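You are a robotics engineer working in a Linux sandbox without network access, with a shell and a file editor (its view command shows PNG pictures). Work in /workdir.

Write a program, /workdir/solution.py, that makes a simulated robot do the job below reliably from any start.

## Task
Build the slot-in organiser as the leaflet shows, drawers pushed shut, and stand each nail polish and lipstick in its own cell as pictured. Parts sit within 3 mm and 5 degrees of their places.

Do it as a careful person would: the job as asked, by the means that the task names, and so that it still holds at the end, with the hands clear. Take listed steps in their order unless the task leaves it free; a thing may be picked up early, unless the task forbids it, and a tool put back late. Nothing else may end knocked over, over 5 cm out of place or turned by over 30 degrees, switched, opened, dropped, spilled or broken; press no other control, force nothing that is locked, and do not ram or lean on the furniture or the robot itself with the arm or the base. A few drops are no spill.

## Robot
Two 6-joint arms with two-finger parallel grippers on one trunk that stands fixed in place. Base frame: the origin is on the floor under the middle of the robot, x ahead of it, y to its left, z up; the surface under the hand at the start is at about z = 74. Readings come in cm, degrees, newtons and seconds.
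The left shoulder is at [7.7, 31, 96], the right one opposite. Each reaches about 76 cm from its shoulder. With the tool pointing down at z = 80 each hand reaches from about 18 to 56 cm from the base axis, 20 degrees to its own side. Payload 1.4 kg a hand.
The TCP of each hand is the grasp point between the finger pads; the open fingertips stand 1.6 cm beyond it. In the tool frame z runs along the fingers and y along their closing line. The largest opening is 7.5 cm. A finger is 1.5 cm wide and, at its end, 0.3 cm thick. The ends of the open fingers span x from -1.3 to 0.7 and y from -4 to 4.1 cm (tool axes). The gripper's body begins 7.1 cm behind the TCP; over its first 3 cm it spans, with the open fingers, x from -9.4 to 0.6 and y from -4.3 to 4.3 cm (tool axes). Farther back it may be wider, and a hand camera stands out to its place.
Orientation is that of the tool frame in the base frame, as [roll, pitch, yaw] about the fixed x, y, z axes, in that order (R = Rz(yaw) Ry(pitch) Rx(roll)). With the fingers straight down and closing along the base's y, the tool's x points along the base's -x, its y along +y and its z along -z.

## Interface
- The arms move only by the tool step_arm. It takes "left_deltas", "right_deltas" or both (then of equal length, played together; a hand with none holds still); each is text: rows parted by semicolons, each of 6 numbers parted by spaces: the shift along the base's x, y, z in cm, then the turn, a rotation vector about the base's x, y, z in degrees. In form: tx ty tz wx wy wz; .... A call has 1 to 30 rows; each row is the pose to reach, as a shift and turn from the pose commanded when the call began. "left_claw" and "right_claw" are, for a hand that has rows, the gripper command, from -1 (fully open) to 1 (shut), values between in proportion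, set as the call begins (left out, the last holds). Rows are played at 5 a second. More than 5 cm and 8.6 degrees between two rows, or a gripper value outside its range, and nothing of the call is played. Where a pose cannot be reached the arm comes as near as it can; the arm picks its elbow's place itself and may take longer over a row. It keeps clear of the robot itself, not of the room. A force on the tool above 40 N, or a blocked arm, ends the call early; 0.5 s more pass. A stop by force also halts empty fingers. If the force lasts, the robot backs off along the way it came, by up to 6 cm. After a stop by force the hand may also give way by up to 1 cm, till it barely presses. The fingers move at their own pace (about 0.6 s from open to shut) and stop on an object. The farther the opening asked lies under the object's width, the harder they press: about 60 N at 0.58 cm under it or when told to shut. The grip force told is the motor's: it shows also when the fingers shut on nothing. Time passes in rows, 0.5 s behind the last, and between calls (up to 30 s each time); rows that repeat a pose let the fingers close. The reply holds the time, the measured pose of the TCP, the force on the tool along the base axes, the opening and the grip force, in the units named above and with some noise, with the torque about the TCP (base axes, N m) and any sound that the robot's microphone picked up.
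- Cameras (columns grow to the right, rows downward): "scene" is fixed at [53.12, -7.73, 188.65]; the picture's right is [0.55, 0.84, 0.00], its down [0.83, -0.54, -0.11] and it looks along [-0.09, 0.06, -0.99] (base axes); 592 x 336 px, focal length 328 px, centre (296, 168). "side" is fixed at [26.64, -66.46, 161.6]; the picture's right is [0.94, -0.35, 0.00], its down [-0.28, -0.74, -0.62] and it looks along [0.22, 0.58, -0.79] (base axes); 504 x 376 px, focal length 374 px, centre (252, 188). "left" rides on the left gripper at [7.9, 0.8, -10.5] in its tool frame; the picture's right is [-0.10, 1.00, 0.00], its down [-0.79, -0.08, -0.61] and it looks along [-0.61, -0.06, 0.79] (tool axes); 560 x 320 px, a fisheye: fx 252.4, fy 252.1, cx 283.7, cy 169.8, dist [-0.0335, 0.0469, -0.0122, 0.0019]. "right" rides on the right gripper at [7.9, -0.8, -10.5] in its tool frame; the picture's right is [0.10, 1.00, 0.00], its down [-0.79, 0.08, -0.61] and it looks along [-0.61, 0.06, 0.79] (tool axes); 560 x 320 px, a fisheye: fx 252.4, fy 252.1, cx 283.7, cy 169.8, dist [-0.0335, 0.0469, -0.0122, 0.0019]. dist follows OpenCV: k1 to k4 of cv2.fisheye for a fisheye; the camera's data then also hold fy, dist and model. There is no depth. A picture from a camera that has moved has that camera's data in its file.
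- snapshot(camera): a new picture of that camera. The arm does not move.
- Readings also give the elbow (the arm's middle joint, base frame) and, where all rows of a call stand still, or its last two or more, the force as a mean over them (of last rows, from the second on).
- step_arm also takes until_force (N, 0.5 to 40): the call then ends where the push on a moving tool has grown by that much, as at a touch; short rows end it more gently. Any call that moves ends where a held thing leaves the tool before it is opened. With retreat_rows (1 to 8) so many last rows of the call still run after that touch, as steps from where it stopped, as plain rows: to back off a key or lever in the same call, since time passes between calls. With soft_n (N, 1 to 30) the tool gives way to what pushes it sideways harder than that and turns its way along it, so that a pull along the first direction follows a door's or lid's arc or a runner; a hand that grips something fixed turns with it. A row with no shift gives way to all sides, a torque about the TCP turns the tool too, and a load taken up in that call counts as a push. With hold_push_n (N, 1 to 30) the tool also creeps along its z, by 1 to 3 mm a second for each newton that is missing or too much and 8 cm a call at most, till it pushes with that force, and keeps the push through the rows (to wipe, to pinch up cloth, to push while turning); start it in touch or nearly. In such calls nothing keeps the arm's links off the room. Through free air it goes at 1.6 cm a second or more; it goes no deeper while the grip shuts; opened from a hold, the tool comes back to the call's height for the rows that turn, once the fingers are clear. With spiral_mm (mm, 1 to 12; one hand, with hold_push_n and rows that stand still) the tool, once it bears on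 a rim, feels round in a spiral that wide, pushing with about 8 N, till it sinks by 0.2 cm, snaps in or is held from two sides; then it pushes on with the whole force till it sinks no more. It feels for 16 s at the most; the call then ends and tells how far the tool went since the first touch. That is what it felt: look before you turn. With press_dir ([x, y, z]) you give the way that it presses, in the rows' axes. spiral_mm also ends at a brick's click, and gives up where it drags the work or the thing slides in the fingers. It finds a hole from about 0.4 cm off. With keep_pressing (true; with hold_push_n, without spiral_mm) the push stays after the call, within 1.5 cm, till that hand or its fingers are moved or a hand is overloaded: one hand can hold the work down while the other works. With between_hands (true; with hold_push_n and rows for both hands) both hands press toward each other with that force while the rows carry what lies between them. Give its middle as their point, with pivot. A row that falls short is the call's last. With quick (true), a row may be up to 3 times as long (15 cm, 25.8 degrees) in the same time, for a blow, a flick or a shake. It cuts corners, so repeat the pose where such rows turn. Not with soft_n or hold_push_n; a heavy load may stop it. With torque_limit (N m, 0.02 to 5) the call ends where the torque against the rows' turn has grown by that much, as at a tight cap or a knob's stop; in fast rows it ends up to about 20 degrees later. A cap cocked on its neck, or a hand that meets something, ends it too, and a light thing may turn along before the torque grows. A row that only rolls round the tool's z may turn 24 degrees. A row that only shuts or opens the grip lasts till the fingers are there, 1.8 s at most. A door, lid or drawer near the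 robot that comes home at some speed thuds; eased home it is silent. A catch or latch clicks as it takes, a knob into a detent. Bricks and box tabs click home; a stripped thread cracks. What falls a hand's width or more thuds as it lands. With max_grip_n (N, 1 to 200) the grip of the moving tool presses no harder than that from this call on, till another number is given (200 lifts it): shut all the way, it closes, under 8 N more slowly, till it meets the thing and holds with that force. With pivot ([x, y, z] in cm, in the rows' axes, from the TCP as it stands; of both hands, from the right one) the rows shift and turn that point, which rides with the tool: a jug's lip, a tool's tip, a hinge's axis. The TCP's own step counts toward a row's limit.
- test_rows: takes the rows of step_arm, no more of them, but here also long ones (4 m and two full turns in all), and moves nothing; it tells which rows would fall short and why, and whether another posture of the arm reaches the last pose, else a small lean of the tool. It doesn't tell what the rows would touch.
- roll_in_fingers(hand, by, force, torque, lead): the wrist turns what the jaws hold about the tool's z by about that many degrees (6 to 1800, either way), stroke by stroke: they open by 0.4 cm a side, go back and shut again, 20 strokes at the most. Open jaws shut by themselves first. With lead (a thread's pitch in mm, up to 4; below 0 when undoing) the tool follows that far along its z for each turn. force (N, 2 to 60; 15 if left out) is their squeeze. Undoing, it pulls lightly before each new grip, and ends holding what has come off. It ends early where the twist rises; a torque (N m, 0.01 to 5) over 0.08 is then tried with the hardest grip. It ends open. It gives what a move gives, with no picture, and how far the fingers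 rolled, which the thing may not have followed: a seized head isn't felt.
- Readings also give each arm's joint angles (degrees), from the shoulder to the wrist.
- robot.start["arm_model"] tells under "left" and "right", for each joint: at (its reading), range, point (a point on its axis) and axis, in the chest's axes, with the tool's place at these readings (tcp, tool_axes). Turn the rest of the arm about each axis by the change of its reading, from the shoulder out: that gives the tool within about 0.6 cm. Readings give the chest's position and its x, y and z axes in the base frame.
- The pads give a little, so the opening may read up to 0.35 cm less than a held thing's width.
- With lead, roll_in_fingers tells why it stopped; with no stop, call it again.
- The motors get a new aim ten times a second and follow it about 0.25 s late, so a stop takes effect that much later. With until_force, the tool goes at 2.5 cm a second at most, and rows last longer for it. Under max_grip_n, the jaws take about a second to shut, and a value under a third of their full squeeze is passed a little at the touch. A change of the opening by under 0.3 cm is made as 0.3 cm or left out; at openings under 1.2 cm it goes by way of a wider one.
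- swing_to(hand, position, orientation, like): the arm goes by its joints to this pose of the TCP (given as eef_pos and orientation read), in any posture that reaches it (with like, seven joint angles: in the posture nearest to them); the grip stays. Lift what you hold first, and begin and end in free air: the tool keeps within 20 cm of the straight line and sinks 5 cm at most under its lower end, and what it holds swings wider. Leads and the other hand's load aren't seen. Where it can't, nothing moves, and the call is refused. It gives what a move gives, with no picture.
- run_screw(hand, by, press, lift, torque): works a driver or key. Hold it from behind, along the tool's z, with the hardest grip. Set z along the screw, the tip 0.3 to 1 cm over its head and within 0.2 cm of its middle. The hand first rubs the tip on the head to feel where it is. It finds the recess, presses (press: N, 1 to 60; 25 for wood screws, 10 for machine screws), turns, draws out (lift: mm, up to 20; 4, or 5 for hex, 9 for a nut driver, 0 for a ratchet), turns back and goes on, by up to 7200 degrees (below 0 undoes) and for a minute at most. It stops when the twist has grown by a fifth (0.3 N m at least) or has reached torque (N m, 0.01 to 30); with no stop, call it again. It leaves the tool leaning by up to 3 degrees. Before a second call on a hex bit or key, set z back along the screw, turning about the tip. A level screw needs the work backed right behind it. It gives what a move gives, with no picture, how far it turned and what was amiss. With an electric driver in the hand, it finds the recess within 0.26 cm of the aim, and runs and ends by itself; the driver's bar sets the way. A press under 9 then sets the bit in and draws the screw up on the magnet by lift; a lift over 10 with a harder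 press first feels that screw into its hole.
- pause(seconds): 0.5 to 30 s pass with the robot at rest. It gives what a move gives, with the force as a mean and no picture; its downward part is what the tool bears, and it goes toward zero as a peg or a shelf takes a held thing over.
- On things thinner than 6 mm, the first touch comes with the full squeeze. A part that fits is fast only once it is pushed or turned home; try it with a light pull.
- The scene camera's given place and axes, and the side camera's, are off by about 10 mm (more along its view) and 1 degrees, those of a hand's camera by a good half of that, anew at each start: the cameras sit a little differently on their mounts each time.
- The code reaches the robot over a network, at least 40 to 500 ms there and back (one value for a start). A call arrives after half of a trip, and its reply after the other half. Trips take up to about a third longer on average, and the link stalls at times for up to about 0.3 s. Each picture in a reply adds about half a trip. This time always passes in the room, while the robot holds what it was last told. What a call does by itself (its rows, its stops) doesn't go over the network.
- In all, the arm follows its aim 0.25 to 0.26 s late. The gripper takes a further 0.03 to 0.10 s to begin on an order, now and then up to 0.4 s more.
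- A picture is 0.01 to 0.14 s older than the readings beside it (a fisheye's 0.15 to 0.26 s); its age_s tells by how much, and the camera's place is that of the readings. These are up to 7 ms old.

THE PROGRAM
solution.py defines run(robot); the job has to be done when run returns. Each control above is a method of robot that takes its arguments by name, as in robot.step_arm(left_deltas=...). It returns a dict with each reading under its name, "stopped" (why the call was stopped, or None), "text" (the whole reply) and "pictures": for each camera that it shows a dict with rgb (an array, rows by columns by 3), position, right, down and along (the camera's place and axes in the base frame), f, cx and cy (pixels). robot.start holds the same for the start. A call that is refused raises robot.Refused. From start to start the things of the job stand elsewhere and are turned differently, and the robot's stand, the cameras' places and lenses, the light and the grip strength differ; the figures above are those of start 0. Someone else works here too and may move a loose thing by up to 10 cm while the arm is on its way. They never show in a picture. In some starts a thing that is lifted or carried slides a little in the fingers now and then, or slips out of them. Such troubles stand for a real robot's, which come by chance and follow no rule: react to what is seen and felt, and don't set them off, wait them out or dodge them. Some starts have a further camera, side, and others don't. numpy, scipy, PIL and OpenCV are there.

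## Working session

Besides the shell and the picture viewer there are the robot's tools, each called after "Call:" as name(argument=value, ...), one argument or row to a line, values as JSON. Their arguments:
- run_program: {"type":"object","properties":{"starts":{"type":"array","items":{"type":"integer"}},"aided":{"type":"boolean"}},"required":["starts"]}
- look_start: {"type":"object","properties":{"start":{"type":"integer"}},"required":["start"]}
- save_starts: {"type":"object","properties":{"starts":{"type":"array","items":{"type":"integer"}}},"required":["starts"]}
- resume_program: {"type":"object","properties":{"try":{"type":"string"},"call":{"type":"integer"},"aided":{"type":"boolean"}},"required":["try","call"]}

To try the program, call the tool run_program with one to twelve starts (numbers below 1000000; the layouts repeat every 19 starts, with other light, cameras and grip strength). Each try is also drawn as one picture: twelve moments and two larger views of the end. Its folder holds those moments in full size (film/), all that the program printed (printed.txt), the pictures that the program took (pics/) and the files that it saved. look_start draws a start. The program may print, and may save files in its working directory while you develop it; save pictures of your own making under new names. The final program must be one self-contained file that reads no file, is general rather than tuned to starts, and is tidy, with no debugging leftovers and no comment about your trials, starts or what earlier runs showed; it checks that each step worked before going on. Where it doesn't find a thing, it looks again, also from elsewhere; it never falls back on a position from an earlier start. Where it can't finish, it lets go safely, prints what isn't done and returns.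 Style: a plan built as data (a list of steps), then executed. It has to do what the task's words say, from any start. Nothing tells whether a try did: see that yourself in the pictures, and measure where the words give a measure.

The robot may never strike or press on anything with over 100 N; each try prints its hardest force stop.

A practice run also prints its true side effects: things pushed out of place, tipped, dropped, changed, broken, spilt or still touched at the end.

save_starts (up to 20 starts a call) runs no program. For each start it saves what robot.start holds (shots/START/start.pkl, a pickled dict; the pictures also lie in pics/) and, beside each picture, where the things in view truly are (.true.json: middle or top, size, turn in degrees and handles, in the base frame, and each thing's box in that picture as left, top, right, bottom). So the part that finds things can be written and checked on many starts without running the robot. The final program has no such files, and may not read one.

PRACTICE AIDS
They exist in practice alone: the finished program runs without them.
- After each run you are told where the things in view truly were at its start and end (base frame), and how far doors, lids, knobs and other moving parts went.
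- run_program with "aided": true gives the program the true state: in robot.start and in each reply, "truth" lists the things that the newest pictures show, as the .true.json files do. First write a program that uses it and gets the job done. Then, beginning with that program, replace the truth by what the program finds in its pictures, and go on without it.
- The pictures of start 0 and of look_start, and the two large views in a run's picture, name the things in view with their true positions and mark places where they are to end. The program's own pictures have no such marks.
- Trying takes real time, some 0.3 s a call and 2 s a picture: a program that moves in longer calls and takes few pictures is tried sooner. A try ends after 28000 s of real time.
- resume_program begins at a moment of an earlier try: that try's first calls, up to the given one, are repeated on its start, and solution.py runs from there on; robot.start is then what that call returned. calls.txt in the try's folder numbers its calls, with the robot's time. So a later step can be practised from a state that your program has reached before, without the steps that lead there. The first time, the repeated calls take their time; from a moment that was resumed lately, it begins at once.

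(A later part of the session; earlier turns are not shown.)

```bash
cd /workdir && wc -l src/* && cat src/50_arm.py
```

```text
   138 src/10_geom.py
    61 src/20_cam.py
   215 src/30_shapes.py
    57 src/35_gripper.py
   247 src/40_fit.py
   213 src/50_arm.py
   390 src/60_world.py
   362 src/65_find.py
   180 src/70_grasp.py
   150 src/72_motion.py
   208 src/75_survey.py
   129 src/80_strokes.py
   276 src/82_handling.py
   167 src/83_rescue.py
   325 src/85_steps.py
    83 src/88_recover.py
    48 src/90_plan.py
  3249 total


# ----------------------------------------------------------------------------------------------
# The arms
# ----------------------------------------------------------------------------------------------

DOWN = turn(y=180)
LIMITS = np.array([[-148, 173], [-88, 118], [22, 175], [-88, 88], [2, 178], [-118, 118]], float)
UPPER_ARM, FOREARM, ELBOW_SET = 26.4, math.hypot(24.5, 6), math.degrees(math.atan2(6, 24.5))
WRIST = np.array([-4.4, 0, -16.63])
STIFFNESS = np.array([80, 80, 80, 10, 10, 10]) * RAD  # N m for a degree that a joint trails its command
FRICTION = np.array([0.12, 0.33, 0.12, 0.18, 0.2, 0.22])  # degrees that a joint trails as it moves
REST = np.array([-40.0, -15.0, 105.0, 80.0, 90.0, 0.0])


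@functools.lru_cache
def hand_balls(opening):
    """Balls (x, y, z, radius) that fill the fingers, the gripper and its camera, in the tool's axes."""
    x0, x1, thick, z = np.array(FINGER)[::-1].T
    balls = []
    for at in (1.4, 0.9, 0.4, -0.3, -1.1, -2.1, -3.3, -4.7, -6.2):
        radius, low, high = np.interp(at, z, thick) / 2, np.interp(at, z, x0), np.interp(at, z, x1)
        across = np.linspace(low + radius, high - radius, max(3, round((high - low) / (2.2 * radius + 0.3))))
        balls += [(x, side * (opening / 2 + radius), at, radius) for x in across for side in (-1, 1)]
    balls += [(x, y, -8.6, 1.7) for x in (-7.9, -5.6, -3.2, -0.9) for y in (-3.2, -1.1, 1.1, 3.2)]
    balls += [(-4.4, y, -12, 3.6) for y in (-1.5, 1.5)] + [(2, 0, -12.5, 2.4), (5, 0, -13, 2.4), (8.5, 0, -11.5, 2.9)]
    return np.array(balls + [(*WRIST, 4.6)])


BULK = np.array([(x, y, -8.6, 1.7) for x in (-7.9, -0.9) for y in (-3.2, 3.2)] + [(8.5, 0, -11.5, 2.9), (-4.4, 0, -12, 4.6)])


def trunk_gaps(points, radii):
    """The distance from balls to the plate that the arms stand on."""
    ahead, above = points[..., 0] - 16.0, points[..., 2] - 88.5
    return np.hypot(np.maximum(ahead, 0), np.maximum(above, 0)) + np.minimum(np.maximum(ahead, above), 0) - radii


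class Arm:
    """One arm: its kinematics, its readings, and how far the hand truly lies from them."""

    def __init__(self, name, start):
        self.name, self.side = name, 1 if name == "right" else -1
        self.foot, self.wall = np.array([6.0, -30.0 * self.side, 96.0]), -100.0 * self.side
        self.take(start)
        self.aim, self.sent = self.read.copy(), self.read.copy()
        self.joints, self.drag = self.solve(self.read)[0], np.zeros(6)
        self.push, self.spot, self.trim = np.zeros(3), np.zeros(3), np.zeros(3)
        self.lens = Picture(start["pictures"][name])
        self.given_mount = inv(self.read) @ self.lens.T
        self.mount = self.given_mount.copy()
        self.looks, self.errors = np.zeros((0, 4, 4)), np.zeros((0, 6))
        self.doubt = np.diag([0.5, 0.5, 0.5, 2.2, 2.2, 2.2]) ** 2
        self.seen_at = self.read.copy()
        self.holds, self.adrift = None, False

    def take(self, reply):
        """Takes over the readings of a reply."""
        angles = reply[self.name + "_orientation"]
        self.read = pose(reply[self.name + "_eef_pos"], Rotation.from_euler("xyz", angles, degrees=True).as_matrix())
        self.opening = reply[self.name + "_grip_width"]
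        self.squeeze = reply[self.name + "_gripper_force"]
        self.force = np.array(reply[self.name + "_wrist_force"], float)

    def solve(self, T):
        """Joint angles for one pose or many, and the slack to the limits of reach (about cm; below 0 if beyond)."""
        R = T[..., :3, :3]
        W = T[..., :3, 3] + R @ WRIST - self.foot
        phi = np.arctan2(W[..., 1], W[..., 0])
        c, s = np.cos(phi), np.sin(phi)
        out, across = c[..., None] * R[..., 0, :] + s[..., None] * R[..., 1, :], c[..., None] * R[..., 1, :]
        across = across - s[..., None] * R[..., 0, :]
        pitch = np.arctan2(-out[..., 2], -R[..., 2, 2])
        swing, roll = np.arcsin(np.clip(across[..., 2], -1, 1)), np.arctan2(-across[..., 0], across[..., 1])
        r, z = np.hypot(W[..., 0], W[..., 1]) - 2 + 7.4 * np.sin(pitch), W[..., 2] + 7.4 * np.cos(pitch)
        a, b, far = UPPER_ARM, FOREARM, np.hypot(r, z)
        span = np.minimum(far, a + b - 0.15)
        shoulder = np.arctan2(r, z) - np.arccos(np.clip((a * a + span * span - b * b) / (2 * a * span), -1, 1))
        elbow = np.arccos(np.clip((span * span - a * a - b * b) / (2 * a * b), -1, 1)) + ELBOW_SET * RAD
        q = np.stack([self.side * phi, shoulder, elbow, pitch - shoulder - elbow + math.pi,
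                      math.pi / 2 - self.side * swing, -self.side * roll], -1) / RAD
        room = np.minimum(q - LIMITS[:, 0] + (0, 0, 90, 0, 0, 0), LIMITS[:, 1] - q).min(-1)
        return q, np.minimum(a + b - far, room / 5)

    def slack(self, T):
        """How far one pose or many are from the limits of reach, from the trunk and from the wall."""
        bulk = BULK[:, :3] @ np.swapaxes(T[..., :3, :3], -1, -2) + T[..., None, :3, 3]
        gaps = np.minimum(trunk_gaps(bulk, BULK[:, 3]) + 0.5, self.wall_gaps(bulk, BULK[:, 3]) - 1)
        return np.minimum(self.solve(T)[1], gaps.min(-1))

    def wall_gaps(self, points, radii):
        """The distance from balls to the wall at this arm's end of the table; the links need more room there."""
        return self.side * (points[..., 1] - self.wall) - radii - np.where(radii > 4, 5.5, 1)

    def links(self, q):
        """The tool's pose for joint angles, and the places of shoulder, elbow, forearm's end and wrist."""
        plane, pitch = rot((0, 0, self.side * q[0])), q[1] + q[2] + q[3] - 180
        parts = [(0, (2, 0, 0)), (q[1], (0, 0, UPPER_ARM)), (q[1] + q[2] - 90, (24.5, 0, 6)), (pitch, (0, 0, -7.4))]
        points = self.foot + np.cumsum([plane @ rot((0, angle, 0)) @ part for angle, part in parts], 0)
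        R = plane @ rot((0, pitch, 0)) @ rot((self.side * (90 - q[4]), 0, 0)) @ rot((0, 0, -self.side * q[5]))
        R = R @ DOWN[:3, :3]
        return pose(points[3] - R @ WRIST, R), points

    def jacobian(self, q):
        """The shift (cm) and turn (degrees) of the tool for a degree of each joint, in the room's axes."""
        T, points = self.links(q)
        plane = rot((0, 0, self.side * q[0]))
        swing = plane @ rot((0, q[1] + q[2] + q[3] - 180, 0))[:, 0]
        axes = np.array([self.side * UP, *[plane[:, 1]] * 3, -self.side * swing, self.side * T[:3, 2]])
        levers = T[:3, 3] - np.array([self.foot, *points, points[3]])
        return np.vstack([np.cross(axes, levers).T * RAD, axes.T])

    def command(self, read, push, spot):
        """The pose to ask for so that the soft joints get to a reading against their friction, bear what the hand
        holds and push with a force (room axes) at a spot (tool axes)."""
        q = np.clip(self.solve(read)[0], *LIMITS.T)
        self.drag, self.joints = np.clip(self.drag + (q - self.joints) / 0.15, -1, 1), q
        forces = [(push, spot)]
        if self.holds:
            forces.append((self.holds.weight * UP, apply(self.holds.at, self.holds.middle)))
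        J = self.jacobian(q)
        torque = sum(force @ J[:3] / RAD + np.cross(read[:3, :3] @ at, force) @ J[3:] for force, at in forces) / 100
        trimmed = self.solve(pose(self.trim) @ read)[0]
        return self.links(np.clip(trimmed + FRICTION * self.drag + torque / STIFFNESS, *LIMITS.T))[0]

    def balls(self, T, opening):
        """Balls round the hand and the links of the arm, in the room."""
        shoulder, elbow, end, _ = self.links(self.solve(T)[0])[1]
        links = np.vstack([np.linspace(shoulder, elbow, 5)[2:], np.linspace(elbow, end, 6)[1:]])
        return np.vstack([moved(T, hand_balls(round(opening, 1))), np.c_[links, np.full(len(links), 4.6)]])

    def laden(self, T):
        """Balls round the arm as it is now and what it holds, at another pose."""
        load = [moved(T @ self.holds.at, self.holds.balls)] if self.holds else []
        return np.vstack([self.balls(T, self.opening)] + load)

    def plane(self, T):
        """The turn of the plane that the arm works in at a pose."""
        W = apply(T, WRIST) - self.foot
        return rot((0, 0, math.atan2(W[1], W[0]) / RAD))

    def error(self, read):
        """The error to expect at one reading or amid many, in the axes of the arm's plane: near the last look the
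        one seen there, else a mean in which recent looks from like poses count most."""
        if not len(self.looks):
            return np.zeros(6)
        unlike = (((self.looks - read.reshape(-1, 4, 4).mean(0))[:, :3] / (1.4, 1.4, 1.4, 15)) ** 2).sum((1, 2))
        weights = 1 / (0.3 + unlike + np.arange(len(unlike))[::-1] / 60) ** 2
        return self.errors[-1] + ramp(unlike[-1], 0.3, 1.5) * (weights @ self.errors / weights.sum() - self.errors[-1])

    def true(self, read):
        """The true pose for a reading."""
        plane, error = self.plane(read), self.error(read)
        return pose(read[:3, 3] + plane @ error[:3], rot(plane @ error[3:]) @ read[:3, :3])

    def reading(self, true):
        """The readings at which the hand has one true pose or many."""
        read = np.array(true)
        for _ in range(3 if read.ndim == 2 else 1):
            W, error = read[..., :3, 3] + read[..., :3, :3] @ WRIST - self.foot, self.error(read)
            phi = np.arctan2(W[..., 1], W[..., 0])
            c, s, zero = np.cos(phi), np.sin(phi), 0 * phi
            plane = np.stack([c, -s, zero, s, c, zero, zero, zero, zero + 1], -1).reshape(np.shape(phi) + (3, 3))
            read[..., :3, 3] = true[..., :3, 3] - plane @ error[:3]
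            read[..., :3, :3] = plane @ rot(-error[3:]) @ np.swapaxes(plane, -1, -2) @ true[..., :3, :3]
        return read

    @property
    def T(self):
        return self.true(self.read)

    def spread(self, wider=1.0):
        """The covariance of the true pose, in the tool's axes; it grows with the way since the last look."""
        far, angle = np.array(apart(self.seen_at, self.read)) + 8 * (wider - 1)
        shifted, turned = min(0.5, 0.06 + 0.015 * far + 0.005 * angle), min(1.6, 0.2 + 0.025 * far + 0.012 * angle)
        grown = self.doubt + np.diag([shifted] * 3 + [turned] * 3) ** 2 * wider**2
        return rotated(grown, self.read[:3, :3].T @ self.plane(self.read))

    def learn(self, true, covariance):
        """Takes over a true pose that was seen."""
        back = self.plane(self.read).T
        error = np.r_[back @ (true[:3, 3] - self.read[:3, 3]), back @ rotvec(true[:3, :3] @ self.read[:3, :3].T)]
        self.looks, self.errors = np.vstack([self.looks, self.read[None]]), np.vstack([self.errors, error])
        self.doubt, self.seen_at = rotated(covariance, back @ self.read[:3, :3]), self.read.copy()

    def outward(self, T, lean):
        """A pose leant about its TCP so that the fingers point away from the arm's foot."""
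        way = unit((T[:3, 3] - self.foot) * (1, 1, 0))
        return about(T[:3, 3], lean * np.cross(way, UP)) @ T

    def within_reach(self, T):
        """A true pose, leant outward as little as it takes to reach it."""
        leant = np.array([self.outward(T, lean) for lean in range(0, 42, 2)])
        return leant[np.argmax(np.minimum(self.slack(self.reading(leant)), 1.2))]


def paced(start, poses, pace, turning):
    """One pose for each row along a list of poses: at most `pace` cm and `turning` degrees from row to row."""
    poses = [start] + list(poses)
    costs = [max(far / pace, angle / turning, 1e-6) for far, angle in map(apart, poses, poses[1:])]
    marks = np.r_[0, np.cumsum(costs)]
    count = max(1, math.ceil(marks[-1] - 1e-3))
    if count > 3:
        speeds = np.r_[0.3, 0.7, np.ones(count - 2), 0.7, 0.3]
    else:
        speeds = np.ones(count)
    rows = []
    for mark in np.cumsum(speeds) / speeds.sum() * marks[-1]:
        k = min(np.searchsorted(marks, mark), len(costs))
        rows.append(blend(poses[k - 1], poses[k], min(1.0, (mark - marks[k - 1]) / costs[k - 1])))
    return rows
```

```bash
cd /workdir && cat src/60_world.py
```

```text
# ----------------------------------------------------------------------------------------------
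# What is known of the room, and the robot's moves and looks in it
# ----------------------------------------------------------------------------------------------

TABLE, TABLE_LENGTH, LONGEST_ROW = 74.0, 160.0, (4.8, 8.3)

# How far a thing may lie from where it is taken to be: deviations along and about its axes.
ROUGH = np.array([1.2, 1.2, 0.05, 0.2, 0.2, 4.0])
FALLEN = np.array([1.0, 1.0, 1.0, 9.0, 9.0, 6.0])
ALOFT = np.array([0.7, 0.7, 0.7, 3.0, 3.0, 3.0])
STANDING = np.array([0.3, 0.3, 0.05, 0.2, 0.2, 2.0])
IN_HAND = np.array([0.4, 0.05, 0.4, 1.2, 4.0, 1.0])
PINCHED = np.array([0.4, 0.15, 0.3, 4.0, 5.0, 1.5])
RAILED = np.array([0.3, 0.15, 0.03, 3.5, 0.2, 0.5])
LEANING = np.array([0.5, 0.15, 0.03, 7.0, 0.2, 0.5])
RUNNING = np.array([0.1, 0.8, 0.03, 0.2, 0.1, 1.0])
LET_GO = np.array([0.15, 0.15, 0.25, 1.5, 1.5, 1.0])
ON_FLOOR = np.array([0.3, 0.05, 0.02, 0.5, 1.0, 1.0])
SEATED = np.array([0.03, 0.03, 0.03, 0.3, 0.1, 0.1])
DENSITY = {"wood": 0.65, "white": 1.15, "rose": 1.0}


class Failed(Exception):
    """A step that did not work out."""


class Blocked(Failed):
    """A move that the robot did not finish."""


class Thing:
    """A part: loose in the room, or riding at a pose on a hand or on another part. One that is upset may lie in any way."""

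    def __init__(self, name, shape):
        self.name, self.shape = name, shape
        self.on, self.at, self.spread = None, None, np.zeros(6)
        self.pivot, self.ways, self.upset = np.eye(4), GRASPS.get(shape), False
        self.attempts, self.losses, self.missed, self.unchecked = 0, 0, [], None
        low, high = shape.hull
        self.middle = (low + high) / 2
        self.weight = DENSITY.get(shape.material, 0.8) * np.prod(np.diff(shape.boxes, axis=1), -1).sum() / 100
        self.balls = np.vstack([self._filled(b) for b in ([shape.hull] if isinstance(shape, Solid) else shape.boxes)])

    @staticmethod
    def _filled(b):
        radius = min(0.75, (b[1] - b[0]).min() / 2)
        marks = [np.linspace(low + radius, high - radius, math.ceil((high - low - 2 * radius) / 1.6 - 1e-6) + 1)
                 for low, high in b.T]
        return np.array([(*point, radius) for point in itertools.product(*marks)])

    @property
    def T(self):
        return self.at if self.on is None else self.on.T @ self.at

    @property
    def centre(self):
        return apply(self.T, self.middle)

    @property
    def held(self):
        return isinstance(self.on, Arm)

    def rides_on(self, other):
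        return self.on is other or isinstance(self.on, Thing) and self.on.rides_on(other)

    def put(self, on, at, spread, pivot=None, ways=None):
        """Sets where the thing is. Its spread counts about a pivot: the spot at which a hand holds it in one of some
        ways, else its origin, or level axes in its middle if it is upset."""
        self.on, self.at, self.spread, self.ways = on, np.array(at), np.array(spread, float), ways or GRASPS.get(self.shape)
        self.upset &= on is None
        self.pivot = pivot if self.held else pose(self.middle, at[:3, :3].T) if self.upset else np.eye(4)

    def unsettle(self, spread):
        """Widens the spread of a loose thing, which may have been moved a little."""
        if self.on is None:
            self.spread = np.maximum(self.spread, ALOFT / 2.5 if self.upset else spread)


def gaps_to_boxes(balls, T, boxes):
    """The distance from each ball to the boxes of something that stands at T."""
    points = apply(inv(T), balls[:, :3])[:, None]
    beyond = np.maximum(boxes[:, 0] - points, points - boxes[:, 1])
    distance = np.linalg.norm(np.maximum(beyond, 0), axis=-1) + np.minimum(beyond.max(-1), 0)
    return distance.min(1) - balls[:, 3]


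def gaps_to_balls(a, b):
    return (cdist(a[:, :3], b[:, :3]) - b[:, 3]).min(1) - a[:, 3]


class World:
    def __init__(self, robot):
        self.robot = robot
        self.left, self.right = self.arms = [Arm(name, robot.start) for name in ("left", "right")]
        self.things = {name: Thing(name, shape) for name, shape in SHAPES.items()}
        self.fixtures, self.lost, self.top, self.tints, self.scene_shift = [], [], None, {}, np.zeros(3)
        self.site, self.rack_home, self.rack_near, self.kept_free = None, None, None, np.zeros((0, 4))

    def __getitem__(self, name):
        return self.things[name]

    def other(self, arm):
        return self.left if arm is self.right else self.right

    def known(self):
        return [thing for thing in self.things.values() if thing.at is not None]

    def trays(self):
        return [thing for thing in self.known() if thing.shape in (TRAY, RACK)]

    def small(self):
        """The bottles and drawers that stand about."""
        return [thing for thing in self.known() if thing.on is None and thing.name in POLISHES + LIPSTICKS + DRAWERS]

    def near(self, point, count=6, reach=22.0):
        """The things that stand next to a point."""
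        things = [thing for thing in self.known() if not thing.held]
        far = {thing: gaps_to_boxes(np.r_[point, 0][None], thing.T, thing.shape.hull[None])[0] for thing in things}
        return [thing for thing in sorted(things, key=far.get)[:count] if far[thing] < reach]

    def shaded(self, thing):
        """Whether a thing is the base or a panel under the deck."""
        deck = self["deck"]
        below = thing.shape in (BASE, BACK, SIDE) and deck.at is not None and deck.centre[2] > thing.centre[2] + 2
        return below and np.linalg.norm(deck.centre - thing.centre) < 14

    def floor(self, point):
        """The height of what a thing stands on at a point."""
        on_tray = any((np.abs(apply(inv(tray.T), point)[:2]) < tray.shape.hull[1, :2]).all() for tray in self.trays())
        return TABLE + TRAY_FLOOR * on_tray

    def on_table(self, points):
        """How far points lie inside the table's edge."""
        return -(points[..., :2] @ self.top[:, :2].T + self.top[:, 2]).max(-1)

    def play(self, arm, readings, push=(0, 0, 0), spot=(0, 0, 0), rest=0, claw=None, nudges=()):
        """Takes a hand through readings, one for each row, while its push changes to the one given; nudges add
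        to the push row by row."""
        shares = np.r_[np.minimum(1, np.arange(1, len(readings) + 1) / min(len(readings), 5)), np.ones(rest)][:, None]
        pushes, spots = arm.push + shares * (push - arm.push), arm.spot + shares * (spot - arm.spot)
        pushes[:len(nudges)] += np.reshape(nudges, (-1, 3))
        rows = [arm.sent]
        for T in map(arm.command, list(readings) + [readings[-1]] * rest, pushes, spots):
            count = 1 + int(max(np.array(apart(rows[-1], T)) / LONGEST_ROW))
            rows += [blend(rows[-1], T, (k + 1) / count) for k in range(count)]
        arm.push, arm.spot, arm.aim = np.array(push, float), np.array(spot, float), readings[-1]
        for first in range(1, len(rows), 30):
            self._send(arm, rows[first:first + 30], claw)

    def _send(self, arm, rows, claw):
        deltas = [np.r_[T[:3, 3] - arm.sent[:3, 3], rotvec(T[:3, :3] @ arm.sent[:3, :3].T)] for T in rows]
        arguments = {arm.name + "_deltas": ";".join(" ".join(f"{v:.4f}" for v in row) for row in deltas)}
        if claw is not None:
            arguments[arm.name + "_claw"] = claw
        try:
            reply = self.robot.step_arm(**arguments)
        except self.robot.Refused as refusal:
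            arm.aim = arm.read.copy()
            raise Blocked(str(refusal)) from refusal
        for each in self.arms:
            each.take(reply)
        arm.sent = rows[-1]
        if reply["stopped"] or "as far as the arm can" in reply["text"]:
            arm.aim, arm.push, arm.trim, arm.adrift = arm.read.copy(), np.zeros(3), np.zeros(3), True
            arm.sent = arm.read.copy() if reply["stopped"] else arm.command(arm.read, arm.push, arm.spot)
            raise Blocked(reply["stopped"] or f"the {arm.name} arm could not go on")

    def move(self, arm, poses, pace=1.0, turning=4.0, rest=2, **pushing):
        """Moves a hand through true poses, on straight lines."""
        self.play(arm, paced(arm.aim, [arm.reading(T) for T in poses], pace, turning), rest=rest, **pushing)

    def glide(self, arm, poses, pace=1.0, turning=4.0, learning=0.5):
        """Moves a hand through free air, and learns by how much it misses its aim."""
        self.move(arm, poses, pace, turning, rest=3)
        miss = arm.aim[:3, 3] - arm.read[:3, 3]
        if np.linalg.norm(miss) > 1.4:
            self.back_off(arm)
            raise Failed(f"something is in the way of the {arm.name} hand")
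        arm.trim = np.clip(arm.trim + learning * miss, -0.7, 0.7)

    def back_off(self, arm):
        """Raises a hand into free air, and takes what it then misses its aim by as a drift of its command."""
        self.move(arm, [arm.within_reach(shift(z=2) @ arm.T)], 0.6, rest=3)
        arm.sent, arm.adrift = arm.read @ inv(arm.aim) @ arm.sent, False

    def relax(self, arm):
        """Lets a hand stay where it has got to, without pushing."""
        self.play(arm, [blend(arm.aim, arm.read, share) for share in (0.5, 1)], rest=1)

    def grip(self, arm, opening):
        """Sets the fingers to an opening; at 0 they shut on what is between them."""
        if not opening or abs(opening - arm.opening) > 0.3:
            claw = float(np.clip(1 - 2 * opening / 7.55, -1, 1))
            self.play(arm, [arm.aim], arm.push, arm.spot, rest=1 if opening > arm.opening else 3, claw=claw)

    def picture(self, camera, balance=False):
        picture = Picture(self.robot.snapshot(camera=camera)["pictures"][camera])
        if balance:
            self.tints.setdefault(camera, []).extend(table_tint(picture))
        if self.tints.get(camera):
            picture.balance(np.median(self.tints[camera], 0))
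        return picture

    def calibrate(self, arm, pictures):
        """Finds where a hand's camera sits, from the outline of its fingers at given openings."""
        node, tool, fit = Node(arm.given_mount), Node(np.eye(4)), Fit()
        fit.tie(node, None, arm.given_mount, [0.55, 0.55, 0.55, 0.45, 0.45, 0.45])
        for picture, opening in pictures:
            fit.see(Body(picture, node), [Body(Fingers(opening), tool)])
        fit.sweep(40).sweep(10).refine()
        arm.mount = node.T
        return fit.support()[0] > 0.8

    def gaps(self, balls, but=()):
        """For each ball the distance (up to 5) to the table, the walls, the trunk and what no hand holds."""
        least = np.min([balls[:, 2] - balls[:, 3] - TABLE, trunk_gaps(balls, balls[:, 3]) + 0.5]
                       + [arm.wall_gaps(balls, balls[:, 3]) for arm in self.arms], 0)
        return self.gaps_to_things(balls, but, least)

    def gaps_to_things(self, balls, but=(), least=5.0):
        least = np.minimum(least, np.full(len(balls), 5.0))
        for thing in self.known() + self.fixtures:
            if thing not in but and not thing.held:
                T = thing.T
                close = gaps_to_boxes(balls, T, thing.shape.hull[None]) < least
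                least[close] = np.minimum(least[close], gaps_to_boxes(balls[close], T, thing.shape.boxes))
        return least

    def implausible(self, thing, T):
        """How far a thing at a pose would sink into others, float over them or lie beyond the table's edge."""
        gap = self.gaps(moved(T, thing.balls), [thing] + self.fixtures).min()
        return ramp(-gap, 0.3, 1.5) + ramp(gap, 0.8, 4.0) + ramp(self.on_table(apply(T, thing.middle)), 0, -3)

    def room(self, poses, balls, but=()):
        """The least gap that balls riding on each of many poses leave to what stands about."""
        points = np.swapaxes(poses[:, :3, :3] @ balls[:, :3].T, 1, 2) + poses[:, None, :3, 3]
        every = np.c_[points.reshape(-1, 3), np.tile(balls[:, 3], len(poses))]
        return self.gaps(every, but).reshape(len(poses), len(balls)).min(1)

    def look(self, arms, things):
        """Takes a picture with each of these hands and fits the hands and these things to them."""
        return sighting(self, {arm: self.hand_picture(arm) for arm in arms}, things)

    def hand_picture(self, arm, balance=False):
        picture = self.picture(arm.name, balance)
        arm.read = picture.T @ inv(arm.given_mount)
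        return picture


class Sight:
    """Pictures of the hands' cameras taken at one moment, and what they tell about hands and things. With `wider`
    over 1, the hands and what they hold are sought farther from where they are taken to be."""

    def __init__(self, world, pictures, things, wider=1.0):
        self.world, self.wider = world, wider
        self.things = [thing for thing in things if thing.at is not None]
        self.nodes = {each: Node(each.T) for each in world.arms + world.known()}
        self.views = {arm: Body(picture, self.nodes[arm], arm.mount) for arm, picture in pictures.items()}
        self.bodies = {thing: Body(thing.shape, self.nodes[thing], shaded=world.shaded(thing)) for thing in world.known()}
        near = [thing for thing in world.known() if thing not in self.things
                and any(np.linalg.norm(thing.centre - other.centre) < 22 for other in self.things)]
        self.screens = [self.bodies[thing] for thing in near]
        self.screens += [Body(Gripper(arm.opening), self.nodes[arm]) for arm in world.arms]
        self.last, self.alone, self.shown, self.strays = None, {}, {}, []

    def _see(self, fit, arms, things, bodies=None):
        rest = [self.bodies[thing] for thing in self.things if thing not in things]
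        for arm in arms:
            fit.see(self.views[arm], bodies or [self.bodies[thing] for thing in things], rest + self.screens)
        return fit

    def _sweep(self, fit, mover, radius, tries):
        """Sweeps for a hand or a thing, and takes along what rides on it."""
        before = self.nodes[mover].T
        for reach in (radius, 20)[:1 + (radius > 45)]:
            fit.sweep(round(reach), tries)
        for thing in self.bodies:
            if thing.rides_on(mover):
                self.nodes[thing].T = self.nodes[mover].T @ inv(before) @ self.nodes[thing].T

    def _spread(self, thing):
        if thing in self.strays:
            return FALLEN if thing.upset else ROUGH * (1.2, 1.2, 1, 1, 1, 1.5)
        widest = np.minimum(4 * thing.spread, IN_HAND * self.wider / 1.5)
        return np.maximum(thing.spread, widest) if thing.held and self.wider > 1 else thing.spread

    def _tie(self, fit, thing):
        fit.tie(self.nodes[thing], self.nodes.get(thing.on), thing.at, self._spread(thing), thing.pivot)

    def _sweep_hand(self, arm):
        standing = [thing for thing in self.things if not thing.held]
        loose = min([thing.spread[:2].max() for thing in standing if thing.on is None], default=0.0)
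        spread = arm.spread(self.wider) + rotated(np.diag([loose, loose, 0, 0, 0, loose * 2]) ** 2, arm.read[:3, :3].T)
        size, fit = math.sqrt(np.diag(spread) @ [1, 1, 1, 0.1, 0.1, 0.1] / 3), Fit()
        fit.tie(self.nodes[arm], None, arm.T, spread)
        self._see(fit, [arm], standing)
        if arm.holds in self.things:
            held = Body(arm.holds.shape, self.nodes[arm], inv(self.nodes[arm].T) @ self.nodes[arm.holds].T)
            self._see(fit, [other for other in self.views if other is not arm], [arm.holds], [held])
        if size > 0.1:
            self._sweep(fit, arm, min(70, 8 + 30 * size), 1200 if self.wider == 1 else 3600)

    def _sweep_thing(self, thing, arms):
        spread, fit = self._spread(thing), Fit()
        size = spread[:3].max() + 0.1 * spread[3:].max()
        if size > 0.35:
            self._tie(fit, thing)
            self._sweep(self._see(fit, arms, [thing]), thing, min(40, 6 + 20 * size), 600)

    def fit(self):
        """Sweeps for each hand, then for each uncertain thing, and refines all together. A loose thing that does not
        show among others that do is sought farther off."""
        for arm in sorted(self.views, key=lambda each: each.holds is not None):
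            if arm.holds in self.things and len(self.views) > 1:
                self._sweep_thing(arm.holds, [arm])
            self._sweep_hand(arm)
        for thing in self.things:
            if thing.held or len(self.things) > 1:
                self._sweep_thing(thing, self.views)
        self.settle()
        if any(self.sure(thing, 30) for thing in self.things if not thing.held):
            self.strays = [thing for thing in self.things
                           if thing.on is None and self.shown[thing][0] < 0.5 and self.shown[thing][1] > 20]
        for thing in self.strays:
            self._sweep_thing(thing, self.views)
        return self.settle() if self.strays else self

    def settle(self):
        self.last = fit = Fit()
        for arm in self.views:
            fit.tie(self.nodes[arm], None, arm.T, arm.spread(self.wider))
        for thing in self.things:
            self._tie(fit, thing)
        self._see(fit, self.views, self.things).refine()
        self.alone = {thing: fit.support(self.bodies[thing]) for thing in self.things}
        for thing in self.things:
            shares, pieces = np.array([self.alone[each] for each in self.things if each is thing or each.rides_on(thing)]).T
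            self.shown[thing] = (shares @ pieces / max(pieces.sum(), 1e-6), pieces.sum())
        return self

    def borne_out(self):
        """How well the worst of the pictures, and what the hands hold, agree with the fit."""
        shares = [self.last.support(view=view) for view in self.views.values()]
        shares += [np.add(self.shown[thing], (0.25 * isinstance(thing.shape, Round), 0))
                   for thing in self.things if thing.held]
        return min([share for share, pieces in shares if pieces > 15], default=0.0)

    def merit(self):
        """By how many pieces the fit is borne out rather than not."""
        share, pieces = self.last.support()
        return (share - 0.45) * pieces

    def sure(self, thing, pieces=15):
        """Whether a thing, with what it carries, showed where it was fitted."""
        least = (0.42 if isinstance(thing.shape, Round) else 0.58) + 0.1 * (thing in self.strays)
        return (np.array([self.shown[thing], self.alone[thing]]) > [(least, pieces), (0.7, 40)]).all(1).any()

    def placed(self, arm):
        """Whether the pictures tell where a hand is: by what it sees, or by what it is seen to hold."""
        shares = [self.last.support(self.bodies[thing], self.views[arm]) for thing in self.things if not thing.held]
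        shares += [self.last.support(self.bodies[arm.holds], view) for other, view in self.views.items()
                   if arm.holds in self.things and other is not arm and self.placed(other)]
        return self.last.support(view=self.views[arm])[0] > 0.45 and any(s > 0.62 and n > 15 for s, n in shares)

    def adopt(self):
        """Takes over the hands and the things that were well seen."""
        for arm in filter(self.placed, self.views):
            arm.learn(self.nodes[arm].T, self.last.doubt(self.nodes[arm]))
        for thing in filter(self.sure, self.things):
            node = self.nodes[thing]
            thing.at = node.T if thing.on is None else inv(self.nodes[thing.on].T) @ node.T
            if thing.on is None:
                to_pivot = adjoint(inv(thing.pivot))
                left = np.sqrt(np.diag(to_pivot @ self.last.doubt(node) @ to_pivot.T))
                thing.spread = np.minimum(self._spread(thing), np.maximum(left, [0.1, 0.1, 0.03, 0.1, 0.1, 0.4]))
            elif thing.held and len(self.views) > 1:
                thing.spread = np.minimum(thing.spread, IN_HAND / 2.5)
        return self


def sighting(world, pictures, things):
    """The best fit to some pictures; one that agrees with nothing is left out."""
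    sight = Sight(world, pictures, things).fit()
    if sight.borne_out() < 0.68:
        wide = Sight(world, pictures, things, 2.5).fit()
        sight = wide if wide.last.support()[0] > sight.last.support()[0] + 0.04 else sight
    good = {arm: picture for arm, picture in pictures.items() if arm.holds or sight.placed(arm)}
    return sighting(world, good, things) if 0 < len(good) < len(pictures) else sight
```

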